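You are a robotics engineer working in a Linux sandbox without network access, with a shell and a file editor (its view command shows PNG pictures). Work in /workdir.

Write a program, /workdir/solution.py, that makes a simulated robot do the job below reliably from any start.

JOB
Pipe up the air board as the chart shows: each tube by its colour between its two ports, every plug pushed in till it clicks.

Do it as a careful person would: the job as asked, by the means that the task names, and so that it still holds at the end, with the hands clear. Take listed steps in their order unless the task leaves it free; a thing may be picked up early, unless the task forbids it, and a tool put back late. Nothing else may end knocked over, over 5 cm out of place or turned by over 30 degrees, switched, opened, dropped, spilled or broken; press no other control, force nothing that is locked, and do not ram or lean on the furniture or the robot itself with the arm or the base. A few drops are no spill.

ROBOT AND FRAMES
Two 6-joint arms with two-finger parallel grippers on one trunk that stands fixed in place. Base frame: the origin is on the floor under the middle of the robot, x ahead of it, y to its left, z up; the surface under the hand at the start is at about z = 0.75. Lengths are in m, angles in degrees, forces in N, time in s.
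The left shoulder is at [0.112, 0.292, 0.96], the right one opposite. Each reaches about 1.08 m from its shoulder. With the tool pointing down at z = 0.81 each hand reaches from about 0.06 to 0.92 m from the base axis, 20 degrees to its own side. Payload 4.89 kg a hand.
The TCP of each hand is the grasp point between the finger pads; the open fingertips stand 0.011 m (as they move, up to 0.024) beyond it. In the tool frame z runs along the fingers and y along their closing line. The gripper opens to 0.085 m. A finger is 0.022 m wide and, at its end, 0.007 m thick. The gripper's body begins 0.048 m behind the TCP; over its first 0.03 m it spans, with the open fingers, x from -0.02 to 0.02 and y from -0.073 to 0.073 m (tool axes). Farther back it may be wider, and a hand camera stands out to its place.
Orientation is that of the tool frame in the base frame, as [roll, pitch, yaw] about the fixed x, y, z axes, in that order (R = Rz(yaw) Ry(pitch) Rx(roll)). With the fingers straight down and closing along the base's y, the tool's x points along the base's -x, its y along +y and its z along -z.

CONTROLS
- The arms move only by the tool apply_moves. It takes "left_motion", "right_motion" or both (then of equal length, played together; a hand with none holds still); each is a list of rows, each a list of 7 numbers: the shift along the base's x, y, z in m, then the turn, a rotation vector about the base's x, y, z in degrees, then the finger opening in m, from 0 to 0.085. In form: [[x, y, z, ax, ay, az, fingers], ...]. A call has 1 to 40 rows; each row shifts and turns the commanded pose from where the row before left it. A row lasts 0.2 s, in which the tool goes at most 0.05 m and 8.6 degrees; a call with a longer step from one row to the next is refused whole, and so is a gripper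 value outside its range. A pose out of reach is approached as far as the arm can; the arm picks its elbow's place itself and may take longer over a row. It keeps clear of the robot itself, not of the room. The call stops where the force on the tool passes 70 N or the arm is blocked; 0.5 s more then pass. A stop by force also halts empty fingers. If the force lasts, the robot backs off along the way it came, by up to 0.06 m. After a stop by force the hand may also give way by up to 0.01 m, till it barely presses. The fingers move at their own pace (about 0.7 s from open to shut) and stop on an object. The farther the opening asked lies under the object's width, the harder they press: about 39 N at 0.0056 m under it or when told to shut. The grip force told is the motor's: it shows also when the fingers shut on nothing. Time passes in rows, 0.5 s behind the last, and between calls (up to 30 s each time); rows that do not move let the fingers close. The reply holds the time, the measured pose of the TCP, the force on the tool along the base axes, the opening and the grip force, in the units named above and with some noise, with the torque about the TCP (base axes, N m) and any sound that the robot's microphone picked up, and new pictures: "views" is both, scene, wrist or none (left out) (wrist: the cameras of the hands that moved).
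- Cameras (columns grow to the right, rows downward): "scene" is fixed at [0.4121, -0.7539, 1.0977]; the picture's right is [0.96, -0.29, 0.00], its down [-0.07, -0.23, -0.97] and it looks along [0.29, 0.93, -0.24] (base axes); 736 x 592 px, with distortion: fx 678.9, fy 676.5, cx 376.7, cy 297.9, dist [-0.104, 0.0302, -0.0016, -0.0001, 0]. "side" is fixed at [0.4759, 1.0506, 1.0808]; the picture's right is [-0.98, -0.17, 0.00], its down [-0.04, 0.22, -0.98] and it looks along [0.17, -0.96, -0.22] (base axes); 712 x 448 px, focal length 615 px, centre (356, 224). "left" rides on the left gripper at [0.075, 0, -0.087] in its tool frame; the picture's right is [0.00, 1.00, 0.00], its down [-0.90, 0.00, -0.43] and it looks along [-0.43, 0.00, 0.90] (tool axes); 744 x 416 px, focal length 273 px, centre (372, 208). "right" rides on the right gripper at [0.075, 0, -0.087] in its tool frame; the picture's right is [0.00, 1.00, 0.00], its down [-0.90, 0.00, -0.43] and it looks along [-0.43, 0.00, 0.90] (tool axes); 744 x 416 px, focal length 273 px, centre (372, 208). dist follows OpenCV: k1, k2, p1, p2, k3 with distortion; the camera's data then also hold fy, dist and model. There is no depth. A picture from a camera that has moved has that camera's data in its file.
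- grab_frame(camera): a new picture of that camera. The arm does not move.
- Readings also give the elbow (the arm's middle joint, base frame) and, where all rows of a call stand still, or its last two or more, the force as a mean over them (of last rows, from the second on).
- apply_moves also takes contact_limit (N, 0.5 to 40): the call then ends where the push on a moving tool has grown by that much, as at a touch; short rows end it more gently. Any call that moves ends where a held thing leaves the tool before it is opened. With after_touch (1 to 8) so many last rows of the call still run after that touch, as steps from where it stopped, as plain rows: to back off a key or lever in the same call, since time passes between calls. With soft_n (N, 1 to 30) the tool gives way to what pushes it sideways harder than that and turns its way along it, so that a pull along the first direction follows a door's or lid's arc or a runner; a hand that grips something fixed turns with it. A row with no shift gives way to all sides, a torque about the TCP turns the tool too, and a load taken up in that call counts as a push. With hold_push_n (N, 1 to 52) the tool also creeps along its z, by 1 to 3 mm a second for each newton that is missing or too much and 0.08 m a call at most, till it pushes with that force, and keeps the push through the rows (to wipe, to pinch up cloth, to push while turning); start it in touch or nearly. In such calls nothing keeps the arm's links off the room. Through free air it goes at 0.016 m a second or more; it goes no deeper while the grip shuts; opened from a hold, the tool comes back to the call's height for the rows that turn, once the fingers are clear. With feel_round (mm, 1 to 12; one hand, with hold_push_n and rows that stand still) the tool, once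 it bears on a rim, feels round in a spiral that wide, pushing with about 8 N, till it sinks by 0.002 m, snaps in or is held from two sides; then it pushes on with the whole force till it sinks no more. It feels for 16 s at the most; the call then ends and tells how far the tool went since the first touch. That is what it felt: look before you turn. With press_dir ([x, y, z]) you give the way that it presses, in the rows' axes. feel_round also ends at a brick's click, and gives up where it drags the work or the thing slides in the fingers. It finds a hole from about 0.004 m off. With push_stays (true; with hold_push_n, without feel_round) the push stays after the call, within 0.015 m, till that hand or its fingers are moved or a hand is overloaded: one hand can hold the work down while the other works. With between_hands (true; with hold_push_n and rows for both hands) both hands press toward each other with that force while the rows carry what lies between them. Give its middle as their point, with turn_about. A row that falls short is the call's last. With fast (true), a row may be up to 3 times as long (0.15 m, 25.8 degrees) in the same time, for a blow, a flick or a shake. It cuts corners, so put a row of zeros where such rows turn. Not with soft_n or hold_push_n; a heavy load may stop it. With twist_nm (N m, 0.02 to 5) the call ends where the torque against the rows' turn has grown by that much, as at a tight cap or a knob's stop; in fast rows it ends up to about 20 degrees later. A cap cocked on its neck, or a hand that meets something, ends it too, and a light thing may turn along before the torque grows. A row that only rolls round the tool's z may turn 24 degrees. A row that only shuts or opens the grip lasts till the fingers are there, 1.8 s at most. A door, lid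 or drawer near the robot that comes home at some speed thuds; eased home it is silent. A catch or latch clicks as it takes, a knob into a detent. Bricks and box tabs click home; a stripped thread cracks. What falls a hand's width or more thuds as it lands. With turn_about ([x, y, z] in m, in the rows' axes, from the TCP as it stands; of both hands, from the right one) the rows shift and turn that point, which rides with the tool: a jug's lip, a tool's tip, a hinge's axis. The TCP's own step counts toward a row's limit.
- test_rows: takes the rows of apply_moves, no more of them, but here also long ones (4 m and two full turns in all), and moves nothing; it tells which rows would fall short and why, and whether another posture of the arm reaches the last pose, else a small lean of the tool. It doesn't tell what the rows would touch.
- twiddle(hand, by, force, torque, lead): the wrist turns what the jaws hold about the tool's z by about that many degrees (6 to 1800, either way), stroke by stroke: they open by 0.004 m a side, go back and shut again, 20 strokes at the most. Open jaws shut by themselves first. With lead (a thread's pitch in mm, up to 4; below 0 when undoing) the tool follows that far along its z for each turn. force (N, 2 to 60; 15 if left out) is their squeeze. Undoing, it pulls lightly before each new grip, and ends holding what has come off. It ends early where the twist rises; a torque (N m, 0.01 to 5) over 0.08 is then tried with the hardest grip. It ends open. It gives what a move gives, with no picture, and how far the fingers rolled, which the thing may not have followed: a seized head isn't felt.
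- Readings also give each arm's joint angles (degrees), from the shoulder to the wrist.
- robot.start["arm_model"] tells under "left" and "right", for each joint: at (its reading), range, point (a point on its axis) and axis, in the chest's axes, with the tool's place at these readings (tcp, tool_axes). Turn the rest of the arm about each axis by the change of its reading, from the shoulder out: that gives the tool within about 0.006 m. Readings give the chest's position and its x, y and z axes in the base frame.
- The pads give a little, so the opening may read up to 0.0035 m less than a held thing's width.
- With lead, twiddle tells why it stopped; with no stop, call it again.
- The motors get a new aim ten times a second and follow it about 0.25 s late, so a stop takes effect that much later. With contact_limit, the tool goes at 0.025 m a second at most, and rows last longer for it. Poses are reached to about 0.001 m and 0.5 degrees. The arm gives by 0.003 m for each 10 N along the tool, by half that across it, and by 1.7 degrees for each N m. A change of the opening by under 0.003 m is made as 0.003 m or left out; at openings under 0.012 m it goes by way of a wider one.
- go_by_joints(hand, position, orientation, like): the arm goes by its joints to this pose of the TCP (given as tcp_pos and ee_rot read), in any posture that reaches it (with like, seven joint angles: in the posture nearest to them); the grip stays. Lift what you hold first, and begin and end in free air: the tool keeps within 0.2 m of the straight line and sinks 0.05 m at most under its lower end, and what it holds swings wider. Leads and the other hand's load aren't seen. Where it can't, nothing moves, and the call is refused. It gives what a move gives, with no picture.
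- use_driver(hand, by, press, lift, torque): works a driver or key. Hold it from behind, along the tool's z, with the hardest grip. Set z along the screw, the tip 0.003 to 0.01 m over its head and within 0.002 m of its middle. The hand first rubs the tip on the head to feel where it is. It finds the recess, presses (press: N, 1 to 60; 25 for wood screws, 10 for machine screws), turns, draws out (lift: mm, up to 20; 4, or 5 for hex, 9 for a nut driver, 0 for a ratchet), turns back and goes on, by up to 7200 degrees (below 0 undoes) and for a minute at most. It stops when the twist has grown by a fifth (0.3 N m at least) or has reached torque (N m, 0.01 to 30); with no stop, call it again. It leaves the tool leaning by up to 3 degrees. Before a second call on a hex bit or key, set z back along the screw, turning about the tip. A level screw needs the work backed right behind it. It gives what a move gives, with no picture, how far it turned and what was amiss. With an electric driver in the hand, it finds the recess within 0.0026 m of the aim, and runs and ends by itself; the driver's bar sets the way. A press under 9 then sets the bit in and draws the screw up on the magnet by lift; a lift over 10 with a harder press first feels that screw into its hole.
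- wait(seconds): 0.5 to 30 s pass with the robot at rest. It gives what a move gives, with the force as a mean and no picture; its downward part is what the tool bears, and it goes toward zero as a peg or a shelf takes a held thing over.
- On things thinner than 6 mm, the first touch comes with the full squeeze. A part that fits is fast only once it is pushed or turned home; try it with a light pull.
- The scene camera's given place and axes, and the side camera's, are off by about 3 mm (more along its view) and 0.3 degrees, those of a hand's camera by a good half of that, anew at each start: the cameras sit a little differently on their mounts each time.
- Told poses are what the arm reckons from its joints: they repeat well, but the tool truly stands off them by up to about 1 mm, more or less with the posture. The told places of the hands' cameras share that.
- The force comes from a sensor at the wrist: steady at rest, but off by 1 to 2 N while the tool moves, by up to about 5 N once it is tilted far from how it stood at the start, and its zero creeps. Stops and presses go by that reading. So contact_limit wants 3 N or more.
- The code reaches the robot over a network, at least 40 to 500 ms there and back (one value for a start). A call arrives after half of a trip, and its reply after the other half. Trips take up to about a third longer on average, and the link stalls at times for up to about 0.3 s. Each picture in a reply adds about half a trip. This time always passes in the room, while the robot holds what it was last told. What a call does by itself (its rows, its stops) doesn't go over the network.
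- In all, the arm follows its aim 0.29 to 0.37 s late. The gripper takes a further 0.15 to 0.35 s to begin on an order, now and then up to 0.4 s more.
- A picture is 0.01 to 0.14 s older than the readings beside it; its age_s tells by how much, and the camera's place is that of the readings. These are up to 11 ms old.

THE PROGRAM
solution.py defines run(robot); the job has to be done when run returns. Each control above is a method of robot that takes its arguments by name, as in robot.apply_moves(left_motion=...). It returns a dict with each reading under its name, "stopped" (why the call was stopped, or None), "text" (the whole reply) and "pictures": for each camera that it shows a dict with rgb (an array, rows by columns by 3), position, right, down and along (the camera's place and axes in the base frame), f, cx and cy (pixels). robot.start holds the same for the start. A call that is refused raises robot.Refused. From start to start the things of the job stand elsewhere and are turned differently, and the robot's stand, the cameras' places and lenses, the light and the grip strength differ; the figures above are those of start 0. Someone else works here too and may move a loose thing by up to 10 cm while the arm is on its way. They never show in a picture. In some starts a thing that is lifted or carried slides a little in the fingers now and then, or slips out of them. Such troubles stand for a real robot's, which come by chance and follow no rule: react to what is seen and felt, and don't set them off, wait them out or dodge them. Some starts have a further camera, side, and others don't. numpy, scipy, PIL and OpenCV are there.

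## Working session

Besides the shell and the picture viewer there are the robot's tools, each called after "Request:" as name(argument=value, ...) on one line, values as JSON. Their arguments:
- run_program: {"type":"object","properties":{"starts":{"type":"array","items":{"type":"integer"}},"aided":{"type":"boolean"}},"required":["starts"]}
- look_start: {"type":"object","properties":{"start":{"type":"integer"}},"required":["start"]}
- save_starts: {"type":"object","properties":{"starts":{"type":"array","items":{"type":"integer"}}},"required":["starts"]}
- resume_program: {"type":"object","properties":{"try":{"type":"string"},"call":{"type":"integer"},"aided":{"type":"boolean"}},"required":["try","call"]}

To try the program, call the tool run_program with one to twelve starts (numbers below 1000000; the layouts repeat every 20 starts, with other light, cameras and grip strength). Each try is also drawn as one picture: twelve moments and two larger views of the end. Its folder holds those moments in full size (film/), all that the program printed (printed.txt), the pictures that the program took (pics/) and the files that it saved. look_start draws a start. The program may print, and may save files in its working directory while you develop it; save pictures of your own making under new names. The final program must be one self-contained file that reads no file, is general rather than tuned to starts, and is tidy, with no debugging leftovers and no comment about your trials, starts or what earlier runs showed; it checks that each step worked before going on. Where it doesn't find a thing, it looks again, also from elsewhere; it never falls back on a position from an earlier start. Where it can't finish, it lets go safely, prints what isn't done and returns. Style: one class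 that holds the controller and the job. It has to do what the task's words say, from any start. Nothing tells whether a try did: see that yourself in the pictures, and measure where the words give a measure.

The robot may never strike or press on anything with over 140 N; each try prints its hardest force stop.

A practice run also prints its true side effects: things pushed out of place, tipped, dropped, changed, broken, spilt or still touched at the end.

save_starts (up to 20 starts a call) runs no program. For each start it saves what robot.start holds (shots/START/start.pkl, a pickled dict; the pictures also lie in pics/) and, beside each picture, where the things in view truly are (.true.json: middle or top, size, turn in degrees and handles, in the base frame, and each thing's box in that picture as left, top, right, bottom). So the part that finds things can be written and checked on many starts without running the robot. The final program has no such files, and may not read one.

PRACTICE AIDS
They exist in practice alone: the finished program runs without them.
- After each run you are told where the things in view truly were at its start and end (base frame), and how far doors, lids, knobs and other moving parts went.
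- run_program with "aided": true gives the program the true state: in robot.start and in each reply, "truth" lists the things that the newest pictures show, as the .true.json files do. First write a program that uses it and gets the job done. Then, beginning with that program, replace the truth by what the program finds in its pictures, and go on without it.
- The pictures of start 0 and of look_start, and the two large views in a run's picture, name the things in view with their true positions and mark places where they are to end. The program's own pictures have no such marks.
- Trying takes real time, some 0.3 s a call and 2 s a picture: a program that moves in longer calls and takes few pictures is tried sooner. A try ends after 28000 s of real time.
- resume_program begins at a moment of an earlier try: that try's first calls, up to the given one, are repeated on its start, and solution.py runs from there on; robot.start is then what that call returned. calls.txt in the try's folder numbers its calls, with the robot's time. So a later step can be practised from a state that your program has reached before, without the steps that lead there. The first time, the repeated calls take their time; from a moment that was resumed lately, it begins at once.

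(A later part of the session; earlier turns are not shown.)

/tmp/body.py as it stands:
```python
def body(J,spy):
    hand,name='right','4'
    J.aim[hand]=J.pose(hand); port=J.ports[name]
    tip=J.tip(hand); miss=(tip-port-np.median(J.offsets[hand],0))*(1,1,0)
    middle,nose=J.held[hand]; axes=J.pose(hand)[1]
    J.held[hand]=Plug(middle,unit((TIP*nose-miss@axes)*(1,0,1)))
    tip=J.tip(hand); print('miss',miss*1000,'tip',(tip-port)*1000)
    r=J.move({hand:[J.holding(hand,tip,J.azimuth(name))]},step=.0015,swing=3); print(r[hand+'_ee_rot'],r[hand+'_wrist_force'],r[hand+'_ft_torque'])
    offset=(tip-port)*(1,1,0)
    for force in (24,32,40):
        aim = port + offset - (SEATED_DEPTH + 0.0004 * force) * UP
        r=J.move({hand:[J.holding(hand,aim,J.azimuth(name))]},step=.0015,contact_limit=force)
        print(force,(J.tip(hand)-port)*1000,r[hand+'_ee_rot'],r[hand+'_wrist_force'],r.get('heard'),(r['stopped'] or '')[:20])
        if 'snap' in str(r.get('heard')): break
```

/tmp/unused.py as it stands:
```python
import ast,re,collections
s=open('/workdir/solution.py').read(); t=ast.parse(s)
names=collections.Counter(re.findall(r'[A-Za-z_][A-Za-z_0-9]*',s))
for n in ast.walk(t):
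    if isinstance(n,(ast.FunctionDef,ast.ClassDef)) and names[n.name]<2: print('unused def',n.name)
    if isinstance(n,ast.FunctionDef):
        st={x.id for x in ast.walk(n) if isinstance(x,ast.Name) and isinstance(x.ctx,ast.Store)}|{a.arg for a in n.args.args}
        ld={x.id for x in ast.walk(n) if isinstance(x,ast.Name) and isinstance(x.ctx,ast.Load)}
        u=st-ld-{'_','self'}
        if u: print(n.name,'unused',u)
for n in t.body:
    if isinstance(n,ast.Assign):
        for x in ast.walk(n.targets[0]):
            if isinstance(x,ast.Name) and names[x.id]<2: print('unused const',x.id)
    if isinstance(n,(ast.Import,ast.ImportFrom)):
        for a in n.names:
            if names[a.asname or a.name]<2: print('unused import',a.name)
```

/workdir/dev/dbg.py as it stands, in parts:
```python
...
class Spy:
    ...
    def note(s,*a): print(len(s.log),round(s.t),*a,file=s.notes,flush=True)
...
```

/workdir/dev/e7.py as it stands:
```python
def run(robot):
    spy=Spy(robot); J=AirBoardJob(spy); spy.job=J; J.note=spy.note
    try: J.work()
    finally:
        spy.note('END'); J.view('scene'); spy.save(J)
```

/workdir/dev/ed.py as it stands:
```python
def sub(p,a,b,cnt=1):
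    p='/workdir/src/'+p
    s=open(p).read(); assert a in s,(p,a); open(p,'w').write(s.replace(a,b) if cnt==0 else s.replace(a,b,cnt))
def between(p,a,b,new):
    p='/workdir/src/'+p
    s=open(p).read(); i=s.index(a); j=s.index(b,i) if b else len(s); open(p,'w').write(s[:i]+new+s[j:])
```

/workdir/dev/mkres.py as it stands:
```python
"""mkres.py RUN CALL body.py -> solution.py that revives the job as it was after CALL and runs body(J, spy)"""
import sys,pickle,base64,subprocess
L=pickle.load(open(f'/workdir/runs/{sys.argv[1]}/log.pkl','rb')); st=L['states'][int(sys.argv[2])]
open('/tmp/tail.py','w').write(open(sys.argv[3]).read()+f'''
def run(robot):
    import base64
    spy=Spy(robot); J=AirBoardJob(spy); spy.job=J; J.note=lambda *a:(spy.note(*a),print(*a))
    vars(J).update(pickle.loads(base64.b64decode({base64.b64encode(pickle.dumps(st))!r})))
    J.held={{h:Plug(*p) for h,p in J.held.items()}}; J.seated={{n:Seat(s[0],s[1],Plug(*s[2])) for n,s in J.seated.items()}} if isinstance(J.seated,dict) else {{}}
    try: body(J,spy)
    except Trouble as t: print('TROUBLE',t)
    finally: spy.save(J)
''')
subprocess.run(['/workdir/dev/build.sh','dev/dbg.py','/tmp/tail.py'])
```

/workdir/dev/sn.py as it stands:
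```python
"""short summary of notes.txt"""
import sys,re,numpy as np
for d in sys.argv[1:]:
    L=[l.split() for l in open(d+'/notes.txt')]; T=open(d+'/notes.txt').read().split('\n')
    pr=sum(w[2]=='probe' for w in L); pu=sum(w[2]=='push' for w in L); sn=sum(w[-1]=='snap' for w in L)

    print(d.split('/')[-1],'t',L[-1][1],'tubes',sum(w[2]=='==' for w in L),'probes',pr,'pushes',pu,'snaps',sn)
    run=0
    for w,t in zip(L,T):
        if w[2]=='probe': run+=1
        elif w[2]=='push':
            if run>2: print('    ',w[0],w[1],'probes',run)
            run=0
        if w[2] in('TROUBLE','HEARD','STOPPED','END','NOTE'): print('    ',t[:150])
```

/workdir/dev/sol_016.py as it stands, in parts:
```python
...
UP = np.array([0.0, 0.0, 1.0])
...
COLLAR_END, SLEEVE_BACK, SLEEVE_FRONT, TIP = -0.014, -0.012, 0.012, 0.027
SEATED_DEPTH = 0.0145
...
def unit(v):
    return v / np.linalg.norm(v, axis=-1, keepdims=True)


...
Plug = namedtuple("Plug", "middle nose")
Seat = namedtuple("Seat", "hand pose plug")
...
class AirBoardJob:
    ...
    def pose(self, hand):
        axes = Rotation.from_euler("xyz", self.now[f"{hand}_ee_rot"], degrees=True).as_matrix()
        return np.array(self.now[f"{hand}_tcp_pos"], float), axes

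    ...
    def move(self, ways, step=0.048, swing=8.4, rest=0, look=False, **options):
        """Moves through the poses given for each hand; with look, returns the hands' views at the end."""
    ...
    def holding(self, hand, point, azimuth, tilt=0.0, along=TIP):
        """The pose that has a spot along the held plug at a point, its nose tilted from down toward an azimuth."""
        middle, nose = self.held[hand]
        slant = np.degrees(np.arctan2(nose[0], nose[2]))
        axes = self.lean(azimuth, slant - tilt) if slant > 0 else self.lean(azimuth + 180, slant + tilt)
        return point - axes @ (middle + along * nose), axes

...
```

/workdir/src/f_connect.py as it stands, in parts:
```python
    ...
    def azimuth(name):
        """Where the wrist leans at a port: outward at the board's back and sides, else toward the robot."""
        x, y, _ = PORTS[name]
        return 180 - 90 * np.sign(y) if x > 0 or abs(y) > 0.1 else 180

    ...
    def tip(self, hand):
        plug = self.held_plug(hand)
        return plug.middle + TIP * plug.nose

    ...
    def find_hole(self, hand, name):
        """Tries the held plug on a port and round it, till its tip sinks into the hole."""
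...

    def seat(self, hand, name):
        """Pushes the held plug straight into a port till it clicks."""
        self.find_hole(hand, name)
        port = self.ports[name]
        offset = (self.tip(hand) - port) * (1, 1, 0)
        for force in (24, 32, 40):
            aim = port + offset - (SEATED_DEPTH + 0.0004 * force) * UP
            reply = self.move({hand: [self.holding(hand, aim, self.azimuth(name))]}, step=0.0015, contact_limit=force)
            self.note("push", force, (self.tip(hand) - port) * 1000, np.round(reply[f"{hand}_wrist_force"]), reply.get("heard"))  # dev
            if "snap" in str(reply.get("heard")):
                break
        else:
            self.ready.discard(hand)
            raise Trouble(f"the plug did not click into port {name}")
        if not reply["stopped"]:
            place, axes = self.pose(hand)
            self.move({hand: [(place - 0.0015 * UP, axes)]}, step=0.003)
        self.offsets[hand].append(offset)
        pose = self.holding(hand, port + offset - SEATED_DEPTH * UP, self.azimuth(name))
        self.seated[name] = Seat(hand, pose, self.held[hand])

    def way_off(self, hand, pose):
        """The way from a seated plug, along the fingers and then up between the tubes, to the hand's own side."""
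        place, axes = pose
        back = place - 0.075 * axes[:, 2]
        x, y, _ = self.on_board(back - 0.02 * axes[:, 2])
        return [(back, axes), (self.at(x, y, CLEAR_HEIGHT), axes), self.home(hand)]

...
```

```bash
cd /workdir && cat > /tmp/ed7.py <<'EOF'
import sys; sys.path.insert(0,'/workdir/dev')
from ed import sub, between
between('f_connect.py','    def seat(self, hand, name):','            reply = self.move({hand: [self.holding(hand, aim','''    def straighten(self, hand, name):
        """Stands the plug upright in its hole: one that went in well off its aim has turned in the fingers."""
        felt = (self.tip(hand) - self.ports[name]) * (1, 1, 0)
        miss = (felt - np.median(self.offsets[hand], 0)) @ self.pose(hand)[1] * (1, 0, 1)
        self.offsets[hand].append(felt)
        if np.linalg.norm(miss) > 0.0013:
            middle, nose = self.held[hand]
            self.held[hand] = Plug(middle, unit(TIP * nose - miss))
            self.aim[hand] = self.pose(hand)
            self.move({hand: [self.holding(hand, self.tip(hand), self.azimuth(name))]}, step=0.0015, swing=3)
            self.note("NOTE straighten", name, miss * 1000)  # dev

    def seat(self, hand, name):
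        """Pushes the held plug straight into a port till it clicks."""
        self.find_hole(hand, name)
        self.straighten(hand, name)
        for force in (24, 32, 40):
            home = np.append(self.tip(hand)[:2], self.ports[name][2] - SEATED_DEPTH)
            aim = home - 0.0004 * force * UP
''')
sub('f_connect.py','(self.tip(hand) - port) * 1000, np.round','(self.tip(hand) - self.ports[name]) * 1000, np.round')
between('f_connect.py','        self.offsets[hand].append(offset)','    def way_off','''        self.seated[name] = Seat(hand, self.holding(hand, home, self.azimuth(name)), self.held[hand])

''')
EOF
python3 /tmp/ed7.py; sed -n '/def straighten/,/def way_off/p' src/f_connect.py; dev/build.sh dev/dbg.py dev/e7.py
```

```text
    def straighten(self, hand, name):
        """Stands the plug upright in its hole: one that went in well off its aim has turned in the fingers."""
        felt = (self.tip(hand) - self.ports[name]) * (1, 1, 0)
        miss = (felt - np.median(self.offsets[hand], 0)) @ self.pose(hand)[1] * (1, 0, 1)
        self.offsets[hand].append(felt)
        if np.linalg.norm(miss) > 0.0013:
            middle, nose = self.held[hand]
            self.held[hand] = Plug(middle, unit(TIP * nose - miss))
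            self.aim[hand] = self.pose(hand)
            self.move({hand: [self.holding(hand, self.tip(hand), self.azimuth(name))]}, step=0.0015, swing=3)
            self.note("NOTE straighten", name, miss * 1000)  # dev

    def seat(self, hand, name):
        """Pushes the held plug straight into a port till it clicks."""
        self.find_hole(hand, name)
        self.straighten(hand, name)
        for force in (24, 32, 40):
            home = np.append(self.tip(hand)[:2], self.ports[name][2] - SEATED_DEPTH)
            aim = home - 0.0004 * force * UP
            reply = self.move({hand: [self.holding(hand, aim, self.azimuth(name))]}, step=0.0015, contact_limit=force)
            self.note("push", force, (self.tip(hand) - self.ports[name]) * 1000, np.round(reply[f"{hand}_wrist_force"]), reply.get("heard"))  # dev
            if "snap" in str(reply.get("heard")):
                break
        else:
            self.ready.discard(hand)
            raise Trouble(f"the plug did not click into port {name}")
        if not reply["stopped"]:
            place, axes = self.pose(hand)
            self.move({hand: [(place - 0.0015 * UP, axes)]}, step=0.003)
        self.seated[name] = Seat(hand, self.holding(hand, home, self.azimuth(name)), self.held[hand])

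    def way_off(self, hand, pose):
1080 solution.py
```

Request:
run_program(starts=[35,46,51,52,53,55])

```text
start 35: the program ran to its end; ended at 860 s after 426 calls; force stops 0; side effects: none; picture: runs/023_start35/film.png
truly, at the start (base frame, m): red air tube middle [0.625, 0.213, 0.763]; red tube plug middle [0.479, 0.213, 0.765], turned -90.0 degrees; red tube plug middle [0.771, 0.213, 0.765], turned -90.0 degrees; yellow air tube middle [0.625, -0.273, 0.763]; yellow tube plug middle [0.479, -0.273, 0.765], turned -90.0 degrees; yellow tube plug middle [0.771, -0.273, 0.765], turned -90.0 degrees; blue air tube middle [0.625, -0.193, 0.763]; blue tube plug middle [0.479, -0.193, 0.765], turned -90.0 degrees; blue tube plug middle [0.771, -0.193, 0.765], turned -90.0 degrees; blue air tube middle [0.625, 0.293, 0.763]; blue tube plug middle [0.479, 0.293, 0.765], turned -90.0 degrees; blue tube plug middle [0.771, 0.293, 0.765], turned -90.0 degrees; blue air tube middle [0.625, 0.333, 0.763]; blue tube plug middle [0.479, 0.333, 0.765], turned -90.0 degrees; blue tube plug middle [0.771, 0.333, 0.765], turned -90.0 degrees; black air tube middle [0.625, -0.233, 0.763]
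truly, at the end (base frame, m): red air tube middle [0.533, 0.101, 0.897]; red tube plug middle [0.555, 0.145, 0.826], turned -154.0 degrees; red tube plug middle [0.51, 0.061, 0.815], turned 111.0 degrees; yellow air tube middle [0.534, -0.083, 0.889]; yellow tube plug middle [0.555, -0.125, 0.81], turned 23.0 degrees; yellow tube plug middle [0.51, -0.041, 0.816], turned 112.0 degrees; blue air tube middle [0.658, 0.111, 0.892]; blue tube plug middle [0.61, 0.099, 0.809], turned -74.0 degrees; blue tube plug middle [0.71, 0.13, 0.825], turned 24.0 degrees; blue air tube middle [0.656, -0.04, 0.882]; blue tube plug middle [0.61, 0.031, 0.809], turned -68.0 degrees; blue tube plug middle [0.71, -0.11, 0.825], turned -158.0 degrees; blue air tube middle [0.563, 0.046, 0.887]; blue tube plug middle [0.51, 0.027, 0.816], turned -66.0 degrees; blue tube plug middle [0.61, 0.065, 0.809], turned 115.0 degrees; black air tube middle [0.641, -0.065, 0.877]
every tube is in

start 46: the program ran to its end; ended at 936 s after 418 calls; force stops 0; side effects: none; picture: runs/023_start46/film.png
truly, at the start (base frame, m): red air tube middle [0.625, 0.163, 0.763]; red tube plug middle [0.479, 0.163, 0.765], turned -90.0 degrees; red tube plug middle [0.771, 0.163, 0.765], turned -90.0 degrees; yellow air tube middle [0.625, -0.323, 0.763]; yellow tube plug middle [0.479, -0.323, 0.765], turned -90.0 degrees; yellow tube plug middle [0.771, -0.323, 0.765], turned -90.0 degrees; blue air tube middle [0.625, -0.243, 0.763]; blue tube plug middle [0.479, -0.243, 0.765], turned -90.0 degrees; blue tube plug middle [0.771, -0.243, 0.765], turned -90.0 degrees; blue air tube middle [0.625, 0.243, 0.763]; blue tube plug middle [0.479, 0.243, 0.765], turned -90.0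 degrees; blue tube plug middle [0.771, 0.243, 0.765], turned -90.0 degrees; blue air tube middle [0.625, 0.283, 0.763]; blue tube plug middle [0.479, 0.283, 0.765], turned -90.0 degrees; blue tube plug middle [0.771, 0.283, 0.765], turned -90.0 degrees; black air tube middle [0.625, -0.283, 0.763]
truly, at the end (base frame, m): red air tube middle [0.533, 0.05, 0.897]; red tube plug middle [0.555, 0.095, 0.826], turned -153.0 degrees; red tube plug middle [0.51, 0.011, 0.815], turned 110.0 degrees; yellow air tube middle [0.534, -0.133, 0.889]; yellow tube plug middle [0.555, -0.175, 0.81], turned 25.0 degrees; yellow tube plug middle [0.51, -0.091, 0.815], turned 111.0 degrees; blue air tube middle [0.655, -0.09, 0.882]; blue tube plug middle [0.71, -0.16, 0.825], turned 23.0 degrees; blue tube plug middle [0.61, -0.019, 0.809], turned 111.0 degrees; blue air tube middle [0.658, 0.061, 0.892]; blue tube plug middle [0.71, 0.08, 0.825], turned -158.0 degrees; blue tube plug middle [0.61, 0.049, 0.809], turned 112.0 degrees; blue air tube middle [0.563, -0.004, 0.887]; blue tube plug middle [0.51, -0.023, 0.816], turned -69.0 degrees; blue tube plug middle [0.61, 0.015, 0.809], turned 115.0 degrees; black air tube middle [0.563, -0.076, 0.888]
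every tube is in

start 51: the program ran to its end; ended at 889 s after 429 calls; force stops 0; side effects: none; picture: runs/023_start51/film.png
truly, at the start (base frame, m): red air tube middle [0.675, 0.213, 0.763]; red tube plug middle [0.529, 0.213, 0.765], turned -90.0 degrees; red tube plug middle [0.821, 0.213, 0.765], turned -90.0 degrees; yellow air tube middle [0.675, -0.273, 0.763]; yellow tube plug middle [0.529, -0.273, 0.765], turned -90.0 degrees; yellow tube plug middle [0.821, -0.273, 0.765], turned -90.0 degrees; blue air tube middle [0.675, -0.193, 0.763]; blue tube plug middle [0.529, -0.193, 0.765], turned -90.0 degrees; blue tube plug middle [0.821, -0.193, 0.765], turned -90.0 degrees; blue air tube middle [0.675, 0.293, 0.763]; blue tube plug middle [0.529, 0.293, 0.765], turned -90.0 degrees; blue tube plug middle [0.821, 0.293, 0.765], turned -90.0 degrees; blue air tube middle [0.675, 0.333, 0.763]; blue tube plug middle [0.529, 0.333, 0.765], turned -90.0 degrees; blue tube plug middle [0.821, 0.333, 0.765], turned -90.0 degrees; black air tube middle [0.675, -0.233, 0.763]
truly, at the end (base frame, m): red air tube middle [0.583, 0.1, 0.897]; red tube plug middle [0.605, 0.145, 0.826], turned -155.0 degrees; red tube plug middle [0.56, 0.061, 0.815], turned 110.0 degrees; yellow air tube middle [0.585, -0.083, 0.889]; yellow tube plug middle [0.605, -0.125, 0.81], turned 22.0 degrees; yellow tube plug middle [0.56, -0.041, 0.815], turned 111.0 degrees; blue air tube middle [0.707, -0.043, 0.883]; blue tube plug middle [0.76, -0.11, 0.825], turned 18.0 degrees; blue tube plug middle [0.66, 0.03, 0.809], turned 113.0 degrees; blue air tube middle [0.708, 0.111, 0.892]; blue tube plug middle [0.76, 0.13, 0.825], turned -163.0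 degrees; blue tube plug middle [0.66, 0.099, 0.809], turned 114.0 degrees; blue air tube middle [0.613, 0.046, 0.887]; blue tube plug middle [0.56, 0.027, 0.816], turned -66.0 degrees; blue tube plug middle [0.66, 0.065, 0.809], turned 114.0 degrees; black air tube middle [0.694, -0.075, 0.889]
every tube is in

start 52: the program ran to its end; ended at 938 s after 402 calls; force stops 0; side effects: none; picture: runs/023_start52/film.png
truly, at the start (base frame, m): red air tube middle [0.625, 0.213, 0.763]; red tube plug middle [0.479, 0.213, 0.765], turned -90.0 degrees; red tube plug middle [0.77, 0.213, 0.765], turned -90.0 degrees; yellow air tube middle [0.625, -0.273, 0.763]; yellow tube plug middle [0.48, -0.273, 0.765], turned -90.0 degrees; yellow tube plug middle [0.771, -0.273, 0.765], turned -90.0 degrees; blue air tube middle [0.625, -0.193, 0.763]; blue tube plug middle [0.48, -0.193, 0.765], turned -90.0 degrees; blue tube plug middle [0.771, -0.193, 0.765], turned -90.0 degrees; blue air tube middle [0.625, 0.293, 0.763]; blue tube plug middle [0.479, 0.293, 0.765], turned -90.0 degrees; blue tube plug middle [0.77, 0.293, 0.765], turned -90.0 degrees; blue air tube middle [0.625, 0.333, 0.763]; blue tube plug middle [0.479, 0.333, 0.765], turned -90.0 degrees; blue tube plug middle [0.77, 0.333, 0.765], turned -90.0 degrees; black air tube middle [0.625, -0.233, 0.763]
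truly, at the end (base frame, m): red air tube middle [0.533, 0.1, 0.897]; red tube plug middle [0.555, 0.145, 0.825], turned -151.0 degrees; red tube plug middle [0.51, 0.061, 0.815], turned 110.0 degrees; yellow air tube middle [0.535, -0.083, 0.889]; yellow tube plug middle [0.555, -0.125, 0.81], turned 21.0 degrees; yellow tube plug middle [0.51, -0.041, 0.815], turned 112.0 degrees; blue air tube middle [0.658, 0.112, 0.892]; blue tube plug middle [0.61, 0.099, 0.809], turned -70.0 degrees; blue tube plug middle [0.71, 0.13, 0.825], turned 26.0 degrees; blue air tube middle [0.66, -0.039, 0.883]; blue tube plug middle [0.611, 0.031, 0.809], turned -68.0 degrees; blue tube plug middle [0.71, -0.109, 0.825], turned -157.0 degrees; blue air tube middle [0.563, 0.046, 0.887]; blue tube plug middle [0.51, 0.027, 0.816], turned -68.0 degrees; blue tube plug middle [0.61, 0.065, 0.808], turned 114.0 degrees; black air tube middle [0.667, 0.035, 0.887]
every tube is in

start 53: the program ran to its end; ended at 871 s after 405 calls; force stops 0; side effects: none; picture: runs/023_start53/film.png
truly, at the start (base frame, m): red air tube middle [0.675, 0.163, 0.763]; red tube plug middle [0.529, 0.163, 0.765], turned -90.0 degrees; red tube plug middle [0.821, 0.163, 0.765], turned -90.0 degrees; yellow air tube middle [0.675, -0.323, 0.763]; yellow tube plug middle [0.529, -0.323, 0.765], turned -90.0 degrees; yellow tube plug middle [0.821, -0.323, 0.765], turned -90.0 degrees; blue air tube middle [0.675, -0.243, 0.763]; blue tube plug middle [0.529, -0.243, 0.765], turned -90.0 degrees; blue tube plug middle [0.821, -0.243, 0.765], turned -90.0 degrees; blue air tube middle [0.675, 0.243, 0.763]; blue tube plug middle [0.529, 0.243, 0.765], turned -90.0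 degrees; blue tube plug middle [0.821, 0.243, 0.765], turned -90.0 degrees; blue air tube middle [0.675, 0.283, 0.763]; blue tube plug middle [0.529, 0.283, 0.765], turned -90.0 degrees; blue tube plug middle [0.821, 0.283, 0.765], turned -90.0 degrees; black air tube middle [0.675, -0.283, 0.763]
truly, at the end (base frame, m): red air tube middle [0.582, 0.05, 0.897]; red tube plug middle [0.605, 0.095, 0.826], turned -155.0 degrees; red tube plug middle [0.56, 0.011, 0.815], turned 110.0 degrees; yellow air tube middle [0.585, -0.133, 0.889]; yellow tube plug middle [0.605, -0.175, 0.81], turned 23.0 degrees; yellow tube plug middle [0.56, -0.091, 0.815], turned 112.0 degrees; blue air tube middle [0.613, -0.004, 0.887]; blue tube plug middle [0.66, 0.015, 0.808], turned -70.0 degrees; blue tube plug middle [0.56, -0.023, 0.816], turned 115.0 degrees; blue air tube middle [0.708, 0.062, 0.892]; blue tube plug middle [0.76, 0.08, 0.825], turned -158.0 degrees; blue tube plug middle [0.66, 0.049, 0.809], turned 113.0 degrees; blue air tube middle [0.709, -0.089, 0.883]; blue tube plug middle [0.66, -0.019, 0.809], turned -68.0 degrees; blue tube plug middle [0.76, -0.159, 0.825], turned -156.0 degrees; black air tube middle [0.716, -0.016, 0.887]
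every tube is in

start 55: the program ran to its end; ended at 969 s after 407 calls; force stops 0; side effects: none; picture: runs/023_start55/film.png
truly, at the start (base frame, m): red air tube middle [0.625, 0.213, 0.763]; red tube plug middle [0.479, 0.213, 0.765], turned -90.0 degrees; red tube plug middle [0.771, 0.213, 0.765], turned -90.0 degrees; yellow air tube middle [0.625, -0.273, 0.763]; yellow tube plug middle [0.479, -0.273, 0.765], turned -90.0 degrees; yellow tube plug middle [0.771, -0.273, 0.765], turned -90.0 degrees; blue air tube middle [0.625, -0.193, 0.763]; blue tube plug middle [0.479, -0.193, 0.765], turned -90.0 degrees; blue tube plug middle [0.771, -0.193, 0.765], turned -90.0 degrees; blue air tube middle [0.625, 0.293, 0.763]; blue tube plug middle [0.479, 0.293, 0.765], turned -90.0 degrees; blue tube plug middle [0.771, 0.293, 0.765], turned -90.0 degrees; blue air tube middle [0.625, 0.333, 0.763]; blue tube plug middle [0.479, 0.333, 0.765], turned -90.0 degrees; blue tube plug middle [0.771, 0.333, 0.765], turned -90.0 degrees; black air tube middle [0.625, -0.233, 0.763]
truly, at the end (base frame, m): red air tube middle [0.533, 0.1, 0.897]; red tube plug middle [0.555, 0.145, 0.826], turned -156.0 degrees; red tube plug middle [0.51, 0.061, 0.815], turned 111.0 degrees; yellow air tube middle [0.535, -0.082, 0.889]; yellow tube plug middle [0.555, -0.125, 0.81], turned 22.0 degrees; yellow tube plug middle [0.51, -0.041, 0.815], turned 111.0 degrees; blue air tube middle [0.563, 0.046, 0.887]; blue tube plug middle [0.61, 0.065, 0.809], turned -67.0 degrees; blue tube plug middle [0.51, 0.027, 0.816], turned 115.0 degrees; blue air tube middle [0.658, 0.111, 0.892]; blue tube plug middle [0.71, 0.13, 0.825], turned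 -158.0 degrees; blue tube plug middle [0.61, 0.099, 0.809], turned 112.0 degrees; blue air tube middle [0.659, -0.039, 0.883]; blue tube plug middle [0.611, 0.031, 0.809], turned -70.0 degrees; blue tube plug middle [0.71, -0.109, 0.825], turned -156.0 degrees; black air tube middle [0.667, 0.034, 0.887]
every tube is in
```

```bash
cd /workdir && python3 dev/sn.py runs/023_* | head -150; cat dev/final.sh; wc -l src/*.py
```

```text
023_start35 t 860 tubes 8 probes 22 pushes 18 snaps 16
     187 388 NOTE straighten F [-1.2   0.    0.69]
     356 725 NOTE straighten S [-1.76 -0.    1.02]
     357 727 probes 7
     425 860 END
023_start46 t 936 tubes 8 probes 19 pushes 17 snaps 16
     306 692 NOTE straighten B [-3.26  0.    1.94]
     307 694 probes 3
     417 936 END
023_start51 t 889 tubes 8 probes 24 pushes 19 snaps 16
     102 227 NOTE straighten 6 [-1.22  0.    0.71]
     103 230 probes 3
     202 430 NOTE straighten 3 [-1.48  0.    0.86]
     361 757 probes 7
     428 889 END
023_start52 t 938 tubes 8 probes 16 pushes 16 snaps 16
     401 938 END
023_start53 t 871 tubes 8 probes 16 pushes 16 snaps 16
     404 871 END
023_start55 t 969 tubes 8 probes 18 pushes 16 snaps 16
     389 934 probes 3
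     406 969 END
#!/bin/bash
# clean build
cd /workdir; cat src/[a-z]_*.py | grep -v '# dev$' > solution.py; python3 -c "import ast;ast.parse(open('solution.py').read())"; wc -l solution.py; awk 'length>120' solution.py | wc -l
  148 src/a_head.py
  125 src/b_motion.py
  112 src/c_board.py
   59 src/c_chart.py
  157 src/d_plugs.py
  206 src/e_take.py
  117 src/f_connect.py
  120 src/g_job.py
    4 src/z_run.py
 1048 total
```

```bash
cd /workdir && dev/final.sh && grep -n "self.note\|last_match" solution.py; python3 /tmp/unused.py; sed -n 1,400p solution.py
```

```text
1035 solution.py
0
unused def run
unused def __init__
"""Pipes up the air board: every tube between the two ports that the chart gives for its colour."""
from collections import namedtuple
from itertools import combinations, cycle, product

import cv2
import numpy as np
from scipy.ndimage import maximum_filter
from scipy.optimize import least_squares
from scipy.spatial import cKDTree
from scipy.spatial.transform import Rotation

HANDS = ("left", "right")
OTHER = {"left": "right", "right": "left"}
SIDE = {"left": 1, "right": -1}
UP = np.array([0.0, 0.0, 1.0])

# The board's make, in its own frame: x away from the robot, y to the left, z up from the mat.
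PORTS = {
    "P": (-0.115, 0.051, 0.0505), "A": (-0.115, 0.017, 0.0505),
    "B": (-0.115, -0.017, 0.0505), "X": (-0.115, -0.051, 0.0505),
    "S": (-0.070, 0.135, 0.0605), "T": (-0.070, -0.135, 0.0455),
    "1": (-0.015, 0.089, 0.0435), "2": (-0.015, 0.055, 0.0435), "3": (-0.015, 0.021, 0.0435),
    "4": (-0.015, -0.021, 0.0435), "5": (-0.015, -0.055, 0.0435), "6": (-0.015, -0.089, 0.0435),
    "C": (0.085, 0.120, 0.0585), "D": (0.085, 0.080, 0.0585),
    "E": (0.085, -0.080, 0.0585), "F": (0.085, -0.120, 0.0585),
}
TABLE_Z = 0.75
MAT_THICKNESS = 0.0085

# The chart leans behind the board; its diagram is a plan of the board with a ring for each port.
CHART_FOOT, CHART_TOP = (0.2, 0.0, -0.0065), (0.315, 0.0, 0.2285)

# A plug along its axis, from the middle of its white sleeve toward the tip of its stem.
SLEEVE_RADIUS, STEM_RADIUS, COLLAR_RADIUS = 0.0065, 0.003, 0.0058
COLLAR_END, SLEEVE_BACK, SLEEVE_FRONT, TIP = -0.014, -0.012, 0.012, 0.027
SEATED_DEPTH = 0.0145
# Each colour as the logarithms of its red, green and blue over those of white, less their mean.
HUES = {"red": (0.67, -0.33, -0.35), "yellow": (0.42, 0.25, -0.68),
        "blue": (-0.63, 0.14, 0.5), "black": (0.0, 0.0, 0.0)}

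# The grip for pushing: the fingers slant to the plug, so that the tube runs clear of the palm.
SLANT = 30.0
GRIP_DEPTH = 0.0165
FINGER_ROW = 228

HANDOVER_X = -0.27
# Held plug (y, z, tilt) and free plug (y on the other side, z, tilt), for a steep grip and for a level one.
HANGING = {True: ((0.089, 0.204, 25), (0.072, 0.079, 14)), False: ((0.053, 0.272, 70), (0.088, 0.076, 8))}
CARRY_HEIGHT, CLEAR_HEIGHT = 0.19, 0.24
LOOKOUTS = ((-0.11, 0.26, 0.17), (-0.27, 0.12, 0.17), (-0.28, 0.34, 0.17), (0.11, 0.28, 0.17))
PROBES = 0.001 * np.array([(0, 0), (2, 0), (-2, 0), (1, 1.8), (-1, -1.8), (1, -1.8), (-1, 1.8),
                           (4, 0), (-4, 0), (6, 0), (-6, 0)])
TROUBLES_ALLOWED = 20


def unit(v):
    return v / np.linalg.norm(v, axis=-1, keepdims=True)


def turn(axis, degrees):
    """The rotation matrix for a turn about an axis."""
    return Rotation.from_rotvec(unit(np.asarray(axis, float)) * degrees, degrees=True).as_matrix()


def heading(degrees):
    return np.array([np.cos(np.radians(degrees)), np.sin(np.radians(degrees)), 0.0])


def leaning(azimuth, tilt):
    """Tool axes with the wrist tilted toward an azimuth; the hand's camera is on that side."""
    return turn(UP, azimuth - 180) @ turn((0, 1, 0), -tilt) @ np.diag([-1.0, 1.0, -1.0])


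def project(view, points):
    """Pixels of base frame points (..., 3) in a picture."""
    local = (points - view["origin"]) @ view["axes"]
    depth = np.maximum(local[..., 2], 1e-3)
    x, y = local[..., 0] / depth, local[..., 1] / depth
    if view.get("dist") is not None:
        k1, k2, p1, p2, k3 = view["dist"]
        r = np.minimum(x * x + y * y, 4.0)
        gain = 1 + r * (k1 + r * (k2 + r * k3))
        x, y = (x * gain + 2 * p1 * x * y + p2 * (r + 2 * x * x),
                y * gain + p1 * (r + 2 * y * y) + 2 * p2 * x * y)
    return np.stack([view["cx"] - 0.5 + view["f"] * x,
                     view["cy"] - 0.5 + view.get("fy", view["f"]) * y], -1)


def in_sight(view, points):
    """Whether base frame points lie inside a hand's picture, and not behind its own fingers."""
    pixels = project(view, points)
    inside = (pixels > 8).all(-1) & (pixels < np.array(view["image"].shape[1::-1]) - 8).all(-1)
    return inside & ((pixels[..., 1] < FINGER_ROW) | (np.abs(pixels[..., 0] - view["cx"]) < 700 * view["opening"]))


def colours_at(view, points):
    """The picture's colours at a grid of base frame points (rows, columns, 3); black outside it."""
    pixels = project(view, points).astype(np.float32)
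    return cv2.remap(view["image"], pixels[..., 0], pixels[..., 1], cv2.INTER_LINEAR)


def plane_grid(middle, first, second, half, step):
    """Points of a plane round a middle, rows along the first direction, columns along the second."""
    a, b = (np.arange(-round(h / step), round(h / step) + 1) * step for h in half)
    return middle + a[:, None, None] * first + b[None, :, None] * second


def peaks(score, floor, apart, most):
    """Rows and columns of the best local maxima."""
    found = np.argwhere((score == maximum_filter(score, apart)) & (score > floor))
    return found[np.argsort(-score[tuple(found.T)])][:most]


def ramp(value, zero, one):
    return np.clip((value - zero) / (one - zero), 0, 1)


def colour_name(tint):
    """The tube colour nearest to a tint: the logarithms of red, green and blue over those of white."""
    return min(HUES, key=lambda name: np.linalg.norm(tint - tint.mean() - HUES[name]))


def likeness(image, pattern, inside, noise):
    """For each pixel, the correlation of the image round it with a pattern, within a mask."""
    pattern = (pattern - pattern[inside].mean()) * inside
    mean = inside.astype(np.float32) / inside.sum()
    spread = cv2.filter2D(image ** 2, -1, mean) - cv2.filter2D(image, -1, mean) ** 2
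    match = cv2.filter2D(image, -1, (pattern / np.sqrt((pattern ** 2).sum() * inside.sum())).astype(np.float32))
    return match / np.sqrt(np.maximum(spread, 0) + noise ** 2)


def radii(reach, step):
    """The distances from the middle of a square of pixels."""
    steps = np.arange(-round(reach / step), round(reach / step) + 1) * step
    return np.hypot(steps[:, None], steps[None, :])


Plug = namedtuple("Plug", "middle nose")
Seat = namedtuple("Seat", "hand pose plug")


class Trouble(Exception):
    """A step did not work."""


class AirBoardJob:
    """Measures the board, reads the chart, and fits one tube after the other with a plug in each hand."""

    def __init__(self, robot):
        self.robot = robot
        self.now = dict(robot.start)
        self.aim = {hand: self.pose(hand) for hand in HANDS}
        self.jaws = {hand: min(self.now[f"{hand}_gripper_width"], 0.085) for hand in HANDS}
        self.mount = {hand: np.zeros(6) for hand in HANDS}
        self.origin, self.yaw, self.ports = None, 0.0, {}
        self.links = []  # (colour, port, port) for each line of the chart
        self.seated = {}  # port: how its plug was pushed home
        self.held = {}  # hand: its plug, in the tool's axes
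        self.ready = set()  # hands that have their plug in the grip for pushing
        self.lost = None  # where a tube left the fingers
        self.missed = []  # places where a pick failed
        self.offsets = {hand: [np.zeros(3)] for hand in HANDS}  # where each hand felt the holes, from where they show
        self.popped = False  # a plug was heard to come out

    # ------------------------------------------------------------------ arms

    def pose(self, hand):
        axes = Rotation.from_euler("xyz", self.now[f"{hand}_ee_rot"], degrees=True).as_matrix()
        return np.array(self.now[f"{hand}_tcp_pos"], float), axes

    def send(self, rows, **options):
        """Plays rows for one or both hands, and keeps the readings and the commanded poses."""
        motions = {f"{hand}_motion": [[float(v) for v in row] for row in part] for hand, part in rows.items()}
        try:
            reply = self.robot.apply_moves(**motions, **options)
        except self.robot.Refused as refusal:
            raise Trouble(f"a move was refused: {refusal}") from None
        self.now.update(reply)
        self.popped |= "pop" in str(reply.get("heard"))
        for hand, part in rows.items():
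            place, axes = self.aim[hand]
            if not reply["stopped"]:
                share = 1.0
            elif "row's line" in reply["stopped"]:
                way = np.sum(part, 0)[:3]
                share = (self.pose(hand)[0] - place) @ way / max(way @ way, 1e-9)
            else:
                (place, axes), share = self.pose(hand), 0.0
            for row in part:
                place = place + share * row[:3]
                axes = Rotation.from_rotvec(share * row[3:6], degrees=True).as_matrix() @ axes
            self.aim[hand] = (place, axes)
        slipped = self.slipped()
        if slipped:
            raise Trouble(f"the plug slipped out of the {slipped[0]} hand")
        return reply

    def slipped(self):
        """Notes and returns the hands whose fingers have closed on less than a plug's sleeve."""
        hands = [hand for hand in self.held if self.now[f"{hand}_gripper_width"] < 0.009]
        for hand in hands:
            self.lost = self.pose(hand)[0]
            self.ready.discard(hand)
            del self.held[hand]
        return hands

    def rows_through(self, ways, step, swing):
        """Rows that lead the hands through their lists of poses, reaching each one together."""
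        rows = {hand: [] for hand in ways}
        last = {hand: self.aim[hand] for hand in ways}
        for k in range(max(map(len, ways.values()))):
            legs = {}
            for hand, way in ways.items():
                place, axes = way[min(k, len(way) - 1)]
                spin = Rotation.from_matrix(axes @ last[hand][1].T).as_rotvec(degrees=True)
                legs[hand] = np.concatenate([place - last[hand][0], spin])
                last[hand] = (place, axes)
            count = max(max(np.linalg.norm(leg[:3]) / step, np.linalg.norm(leg[3:]) / swing) for leg in legs.values())
            count = max(1, int(np.ceil(count)))
            for hand, leg in legs.items():
                rows[hand] += [np.append(leg / count, self.jaws[hand])] * count
        return rows

    def still(self, hand, count):
        return [np.append(np.zeros(6), self.jaws[hand])] * count

    def move(self, ways, step=0.048, swing=8.4, rest=0, look=False, **options):
        """Moves through the poses given for each hand; with look, returns the hands' views at the end."""
        rows = self.rows_through(ways, step, swing)
        rows = {hand: part + self.still(hand, max(rest, 2 * look)) for hand, part in rows.items()}
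        count = len(next(iter(rows.values())))
        for first in range(0, count, 40):
            views = "wrist" if look and first + 40 >= count else "none"
            reply = self.send({hand: part[first:first + 40] for hand, part in rows.items()}, views=views, **options)
            if reply["stopped"]:
                if "contact_limit" in options:
                    return reply
                raise Trouble(f"a move was stopped: {reply['stopped']}")
        for hand in ways if "contact_limit" not in options else ():
            short = np.linalg.norm(self.pose(hand)[0] - self.aim[hand][0])
            if short > 0.004:
                self.aim[hand] = self.pose(hand)
            if short > 0.01:
                raise Trouble(f"the {hand} hand fell short of its aim")
        if look:
            return {hand: self.view(hand, reply["pictures"].get(hand)) for hand in ways}
        return reply

    def grip(self, opening, *hands):
        self.jaws.update({hand: opening for hand in hands})
        self.send({hand: self.still(hand, 1) for hand in hands})

    # --------------------------------------------------------------- cameras

    def view(self, camera, picture=None):
        """A picture (a new one unless given) with its camera's corrected place and axes."""
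        if picture is None:
            picture = self.robot.grab_frame(camera=camera)["pictures"][camera]
        axes = np.stack([picture["right"], picture["down"], picture["along"]], 1).astype(float)
        view = dict(picture, camera=camera, told_axes=axes, image=np.asarray(picture["rgb"], np.float32),
                    opening=self.now.get(f"{camera}_gripper_width"))
        return self.mounted(view, self.mount.get(camera, np.zeros(6)))

    def glance(self, hand):
        """A hand's view after a moment at rest."""
        return self.view(hand, self.send({hand: self.still(hand, 2)}, views="wrist")["pictures"].get(hand))

    @staticmethod
    def mounted(view, mount):
        axes = view["told_axes"]
        return dict(view, origin=view["position"] + axes @ mount[:3],
                    axes=axes @ Rotation.from_rotvec(mount[3:]).as_matrix())

    # ------------------------------------------------------------- the board

    def at(self, x, y, z):
        """A point of the board's frame in the base frame."""
        return self.origin + turn(UP, self.yaw) @ (x, y, z)

    def on_board(self, points):
        return (points - self.origin) @ turn(UP, self.yaw)

    def lean(self, azimuth, tilt):
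        return leaning(azimuth + self.yaw, tilt)

    @staticmethod
    def collar_match(view, grid, step):
        """How much each point of a level grid looks like the middle of a port's blue collar."""
        colours = colours_at(view, grid)
        radius = radii(0.0056, step)
        pattern = np.clip((radius - 0.0037) / max(step, 0.0008) + 0.5, 0, 1)
        return likeness(colours[..., 2] - colours[..., 0], pattern, radius < 0.0056, 4)

    def spot_board(self, view):
        """The board's origin and yaw from the pattern of its ports, with the number that agree."""
        step, model = 0.001, np.array(list(PORTS.values()))
        floor = TABLE_Z + MAT_THICKNESS
        middle = np.array([*view["origin"][:2], floor + model[:, 2].mean()]) + 0.15 * view["axes"][:, 2] * (1, 1, 0)
        grid = plane_grid(middle, heading(0), heading(90), (0.3, 0.45), step)
        rays = grid[tuple(peaks(self.collar_match(view, grid, step), 0.3, 13, 60).T)] - view["origin"]
        if len(rays) < 6:
            return 0, None, None
        reach = (floor + model[None, :, 2] - view["origin"][2]) / rays[:, None, 2]
        seen = view["origin"] + rays[:, None] * reach[..., None]
        best = (0, None, None)
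        for yaw in np.arange(-30.0, 30.5, 1.0):
            votes = (seen - model @ turn(UP, yaw).T).reshape(-1, 3)
            tree = cKDTree(votes)
            near = max(tree.query_ball_point(votes, 0.004), key=len)
            origin = votes[near].mean(0)
            count = len(near) - np.linalg.norm(votes[near] - origin, axis=1).mean() / 0.004
            if count > best[0]:
                best = (count, origin, yaw)
        return best

    def find_board(self):
        found = [self.spot_board(self.view(hand, self.now["pictures"].get(hand))) for hand in HANDS]
        places = [(0.62, 0.12), (0.72, 0.12), (0.52, 0.12), (0.62, 0.32), (0.62, 0.14)]
        for x, y in places:
            if max(count for count, _, _ in found) > 7:
                break
            views = self.move({hand: [(np.array([x, SIDE[hand] * y, 1.04]), leaning(180, -15))] for hand in HANDS},
                              look=True)
            found += [self.spot_board(view) for view in views.values()]
        count, self.origin, self.yaw = max(found, key=lambda result: result[0])
        if count <= 7:
            raise Trouble("the air board was not found")
        self.ports = {name: self.at(*place) for name, place in PORTS.items()}

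    def port_pixel(self, view, place, floor=0.72):
        """Where the port near a place shows in a picture, or None if it is not plain to see."""
        step = 0.00025
        grid = plane_grid(place, heading(0), heading(90), (0.012, 0.012), step)
        match = self.collar_match(view, grid, step)[23:-23, 23:-23]
        i, j = np.unravel_index(match.argmax(), match.shape)
        if match[i, j] < floor or min(i, j) == 0 or max(i, j) == len(match) - 1:
            return None
        shift = [0.5 * (a - c) / (a - 2 * b + c) for a, b, c in (match[i - 1:i + 2, j], match[i, j - 1:j + 2])]
        return project(view, grid[i + 23, j + 23] + np.array([*shift, 0]) * step)

    def measure_board(self, views):
        """Fits the board's pose, each port's place and the cameras' mounts to all the views."""
        model = np.array(list(PORTS.values()))
        sightings = []
        for view in views:
            pixels = {k: self.port_pixel(view, place) for k, place in enumerate(self.ports.values())}
            pixels = {k: pixel for k, pixel in pixels.items() if pixel is not None}
            if len(pixels) >= 4:
                sightings.append((view, list(pixels), np.array(list(pixels.values()))))

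        def unpack(x):
            mounts = dict(zip(HANDS, x[:12].reshape(2, 6)))
            origin, yaw = self.origin + x[12:15], self.yaw + np.degrees(x[15])
            return mounts, origin, yaw, origin + (model + x[16:64].reshape(-1, 3)) @ turn(UP, yaw).T

        def misfit(x):
            mounts, _, _, ports = unpack(x)
            sways = x[64:].reshape(-1, 3)
            parts = [(project(self.mounted(view, mounts[view["camera"]]), ports[which] + sway) - pixels).ravel() / 0.15
                     for (view, which, pixels), sway in zip(sightings, sways)]
            return np.concatenate(parts + [x[:12] / np.tile([0.0015] * 3 + [0.003] * 3, 2),
                                           x[16:64] / 0.0003, x[64:] / 0.0002])

        if any(sum(view["camera"] == hand for view, _, _ in sightings) < 2 for hand in HANDS):
            return False
        fit = least_squares(misfit, np.zeros(64 + 3 * len(sightings)), loss="soft_l1", x_scale=1e-3, max_nfev=12)
        self.mount, self.origin, self.yaw, ports = unpack(fit.x)
        self.ports = dict(zip(PORTS, ports))
        return np.median(np.abs(fit.fun)) < 2

    def survey(self):
        """Looks at the ports with both hands from several sides."""
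        self.find_board()
        for rise in (0.0, 0.04, 0.08):
            views = []
            for x, y, z, azimuth, tilt in ((0.02, 0.13, 0.20, 180, -20), (-0.03, 0.13, 0.14, 95, 10),
                                           (-0.13, 0.12, 0.15, 160, 25)):
                ways = {hand: [(self.at(x, side * y, z + rise), self.lean(180 + side * (azimuth - 180), tilt))]
                        for hand, side in SIDE.items()}
                views += self.move(ways, look=True).values()
            if self.measure_board(views):
                return
        raise Trouble("the ports could not be measured")

    # ------------------------------------------------------------- the chart

    @staticmethod
    def diagram_rings(image):
        """The pixel (row, column) of each port's ring in an upright picture of the chart, 1 mm to the pixel."""
        radius = radii(11, 1)
        pattern = np.exp(-(radius - 7) ** 2 / 3) - np.exp(-(radius - 9.5) ** 2 / 3) - 0.5 * (radius < 4.5)
        match = likeness(image.mean(-1), pattern, radius < 11.5, 0.04)
        wide = cv2.dilate(match, np.ones((5, 5)))
        plan = -1000 * np.array(list(PORTS.values()))[:, :2]
        best = (-np.inf, None)
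        for scale, angle in product(np.arange(0.62, 0.9, 0.015), range(-6, 7, 2)):
            steps = np.round(scale * plan @ turn(UP, angle)[:2, :2]).astype(int)
            steps -= steps.min(0)
            rows, columns = wide.shape - steps.max(0)
            total = sum(wide[i:i + rows, j:j + columns] for i, j in steps)
```

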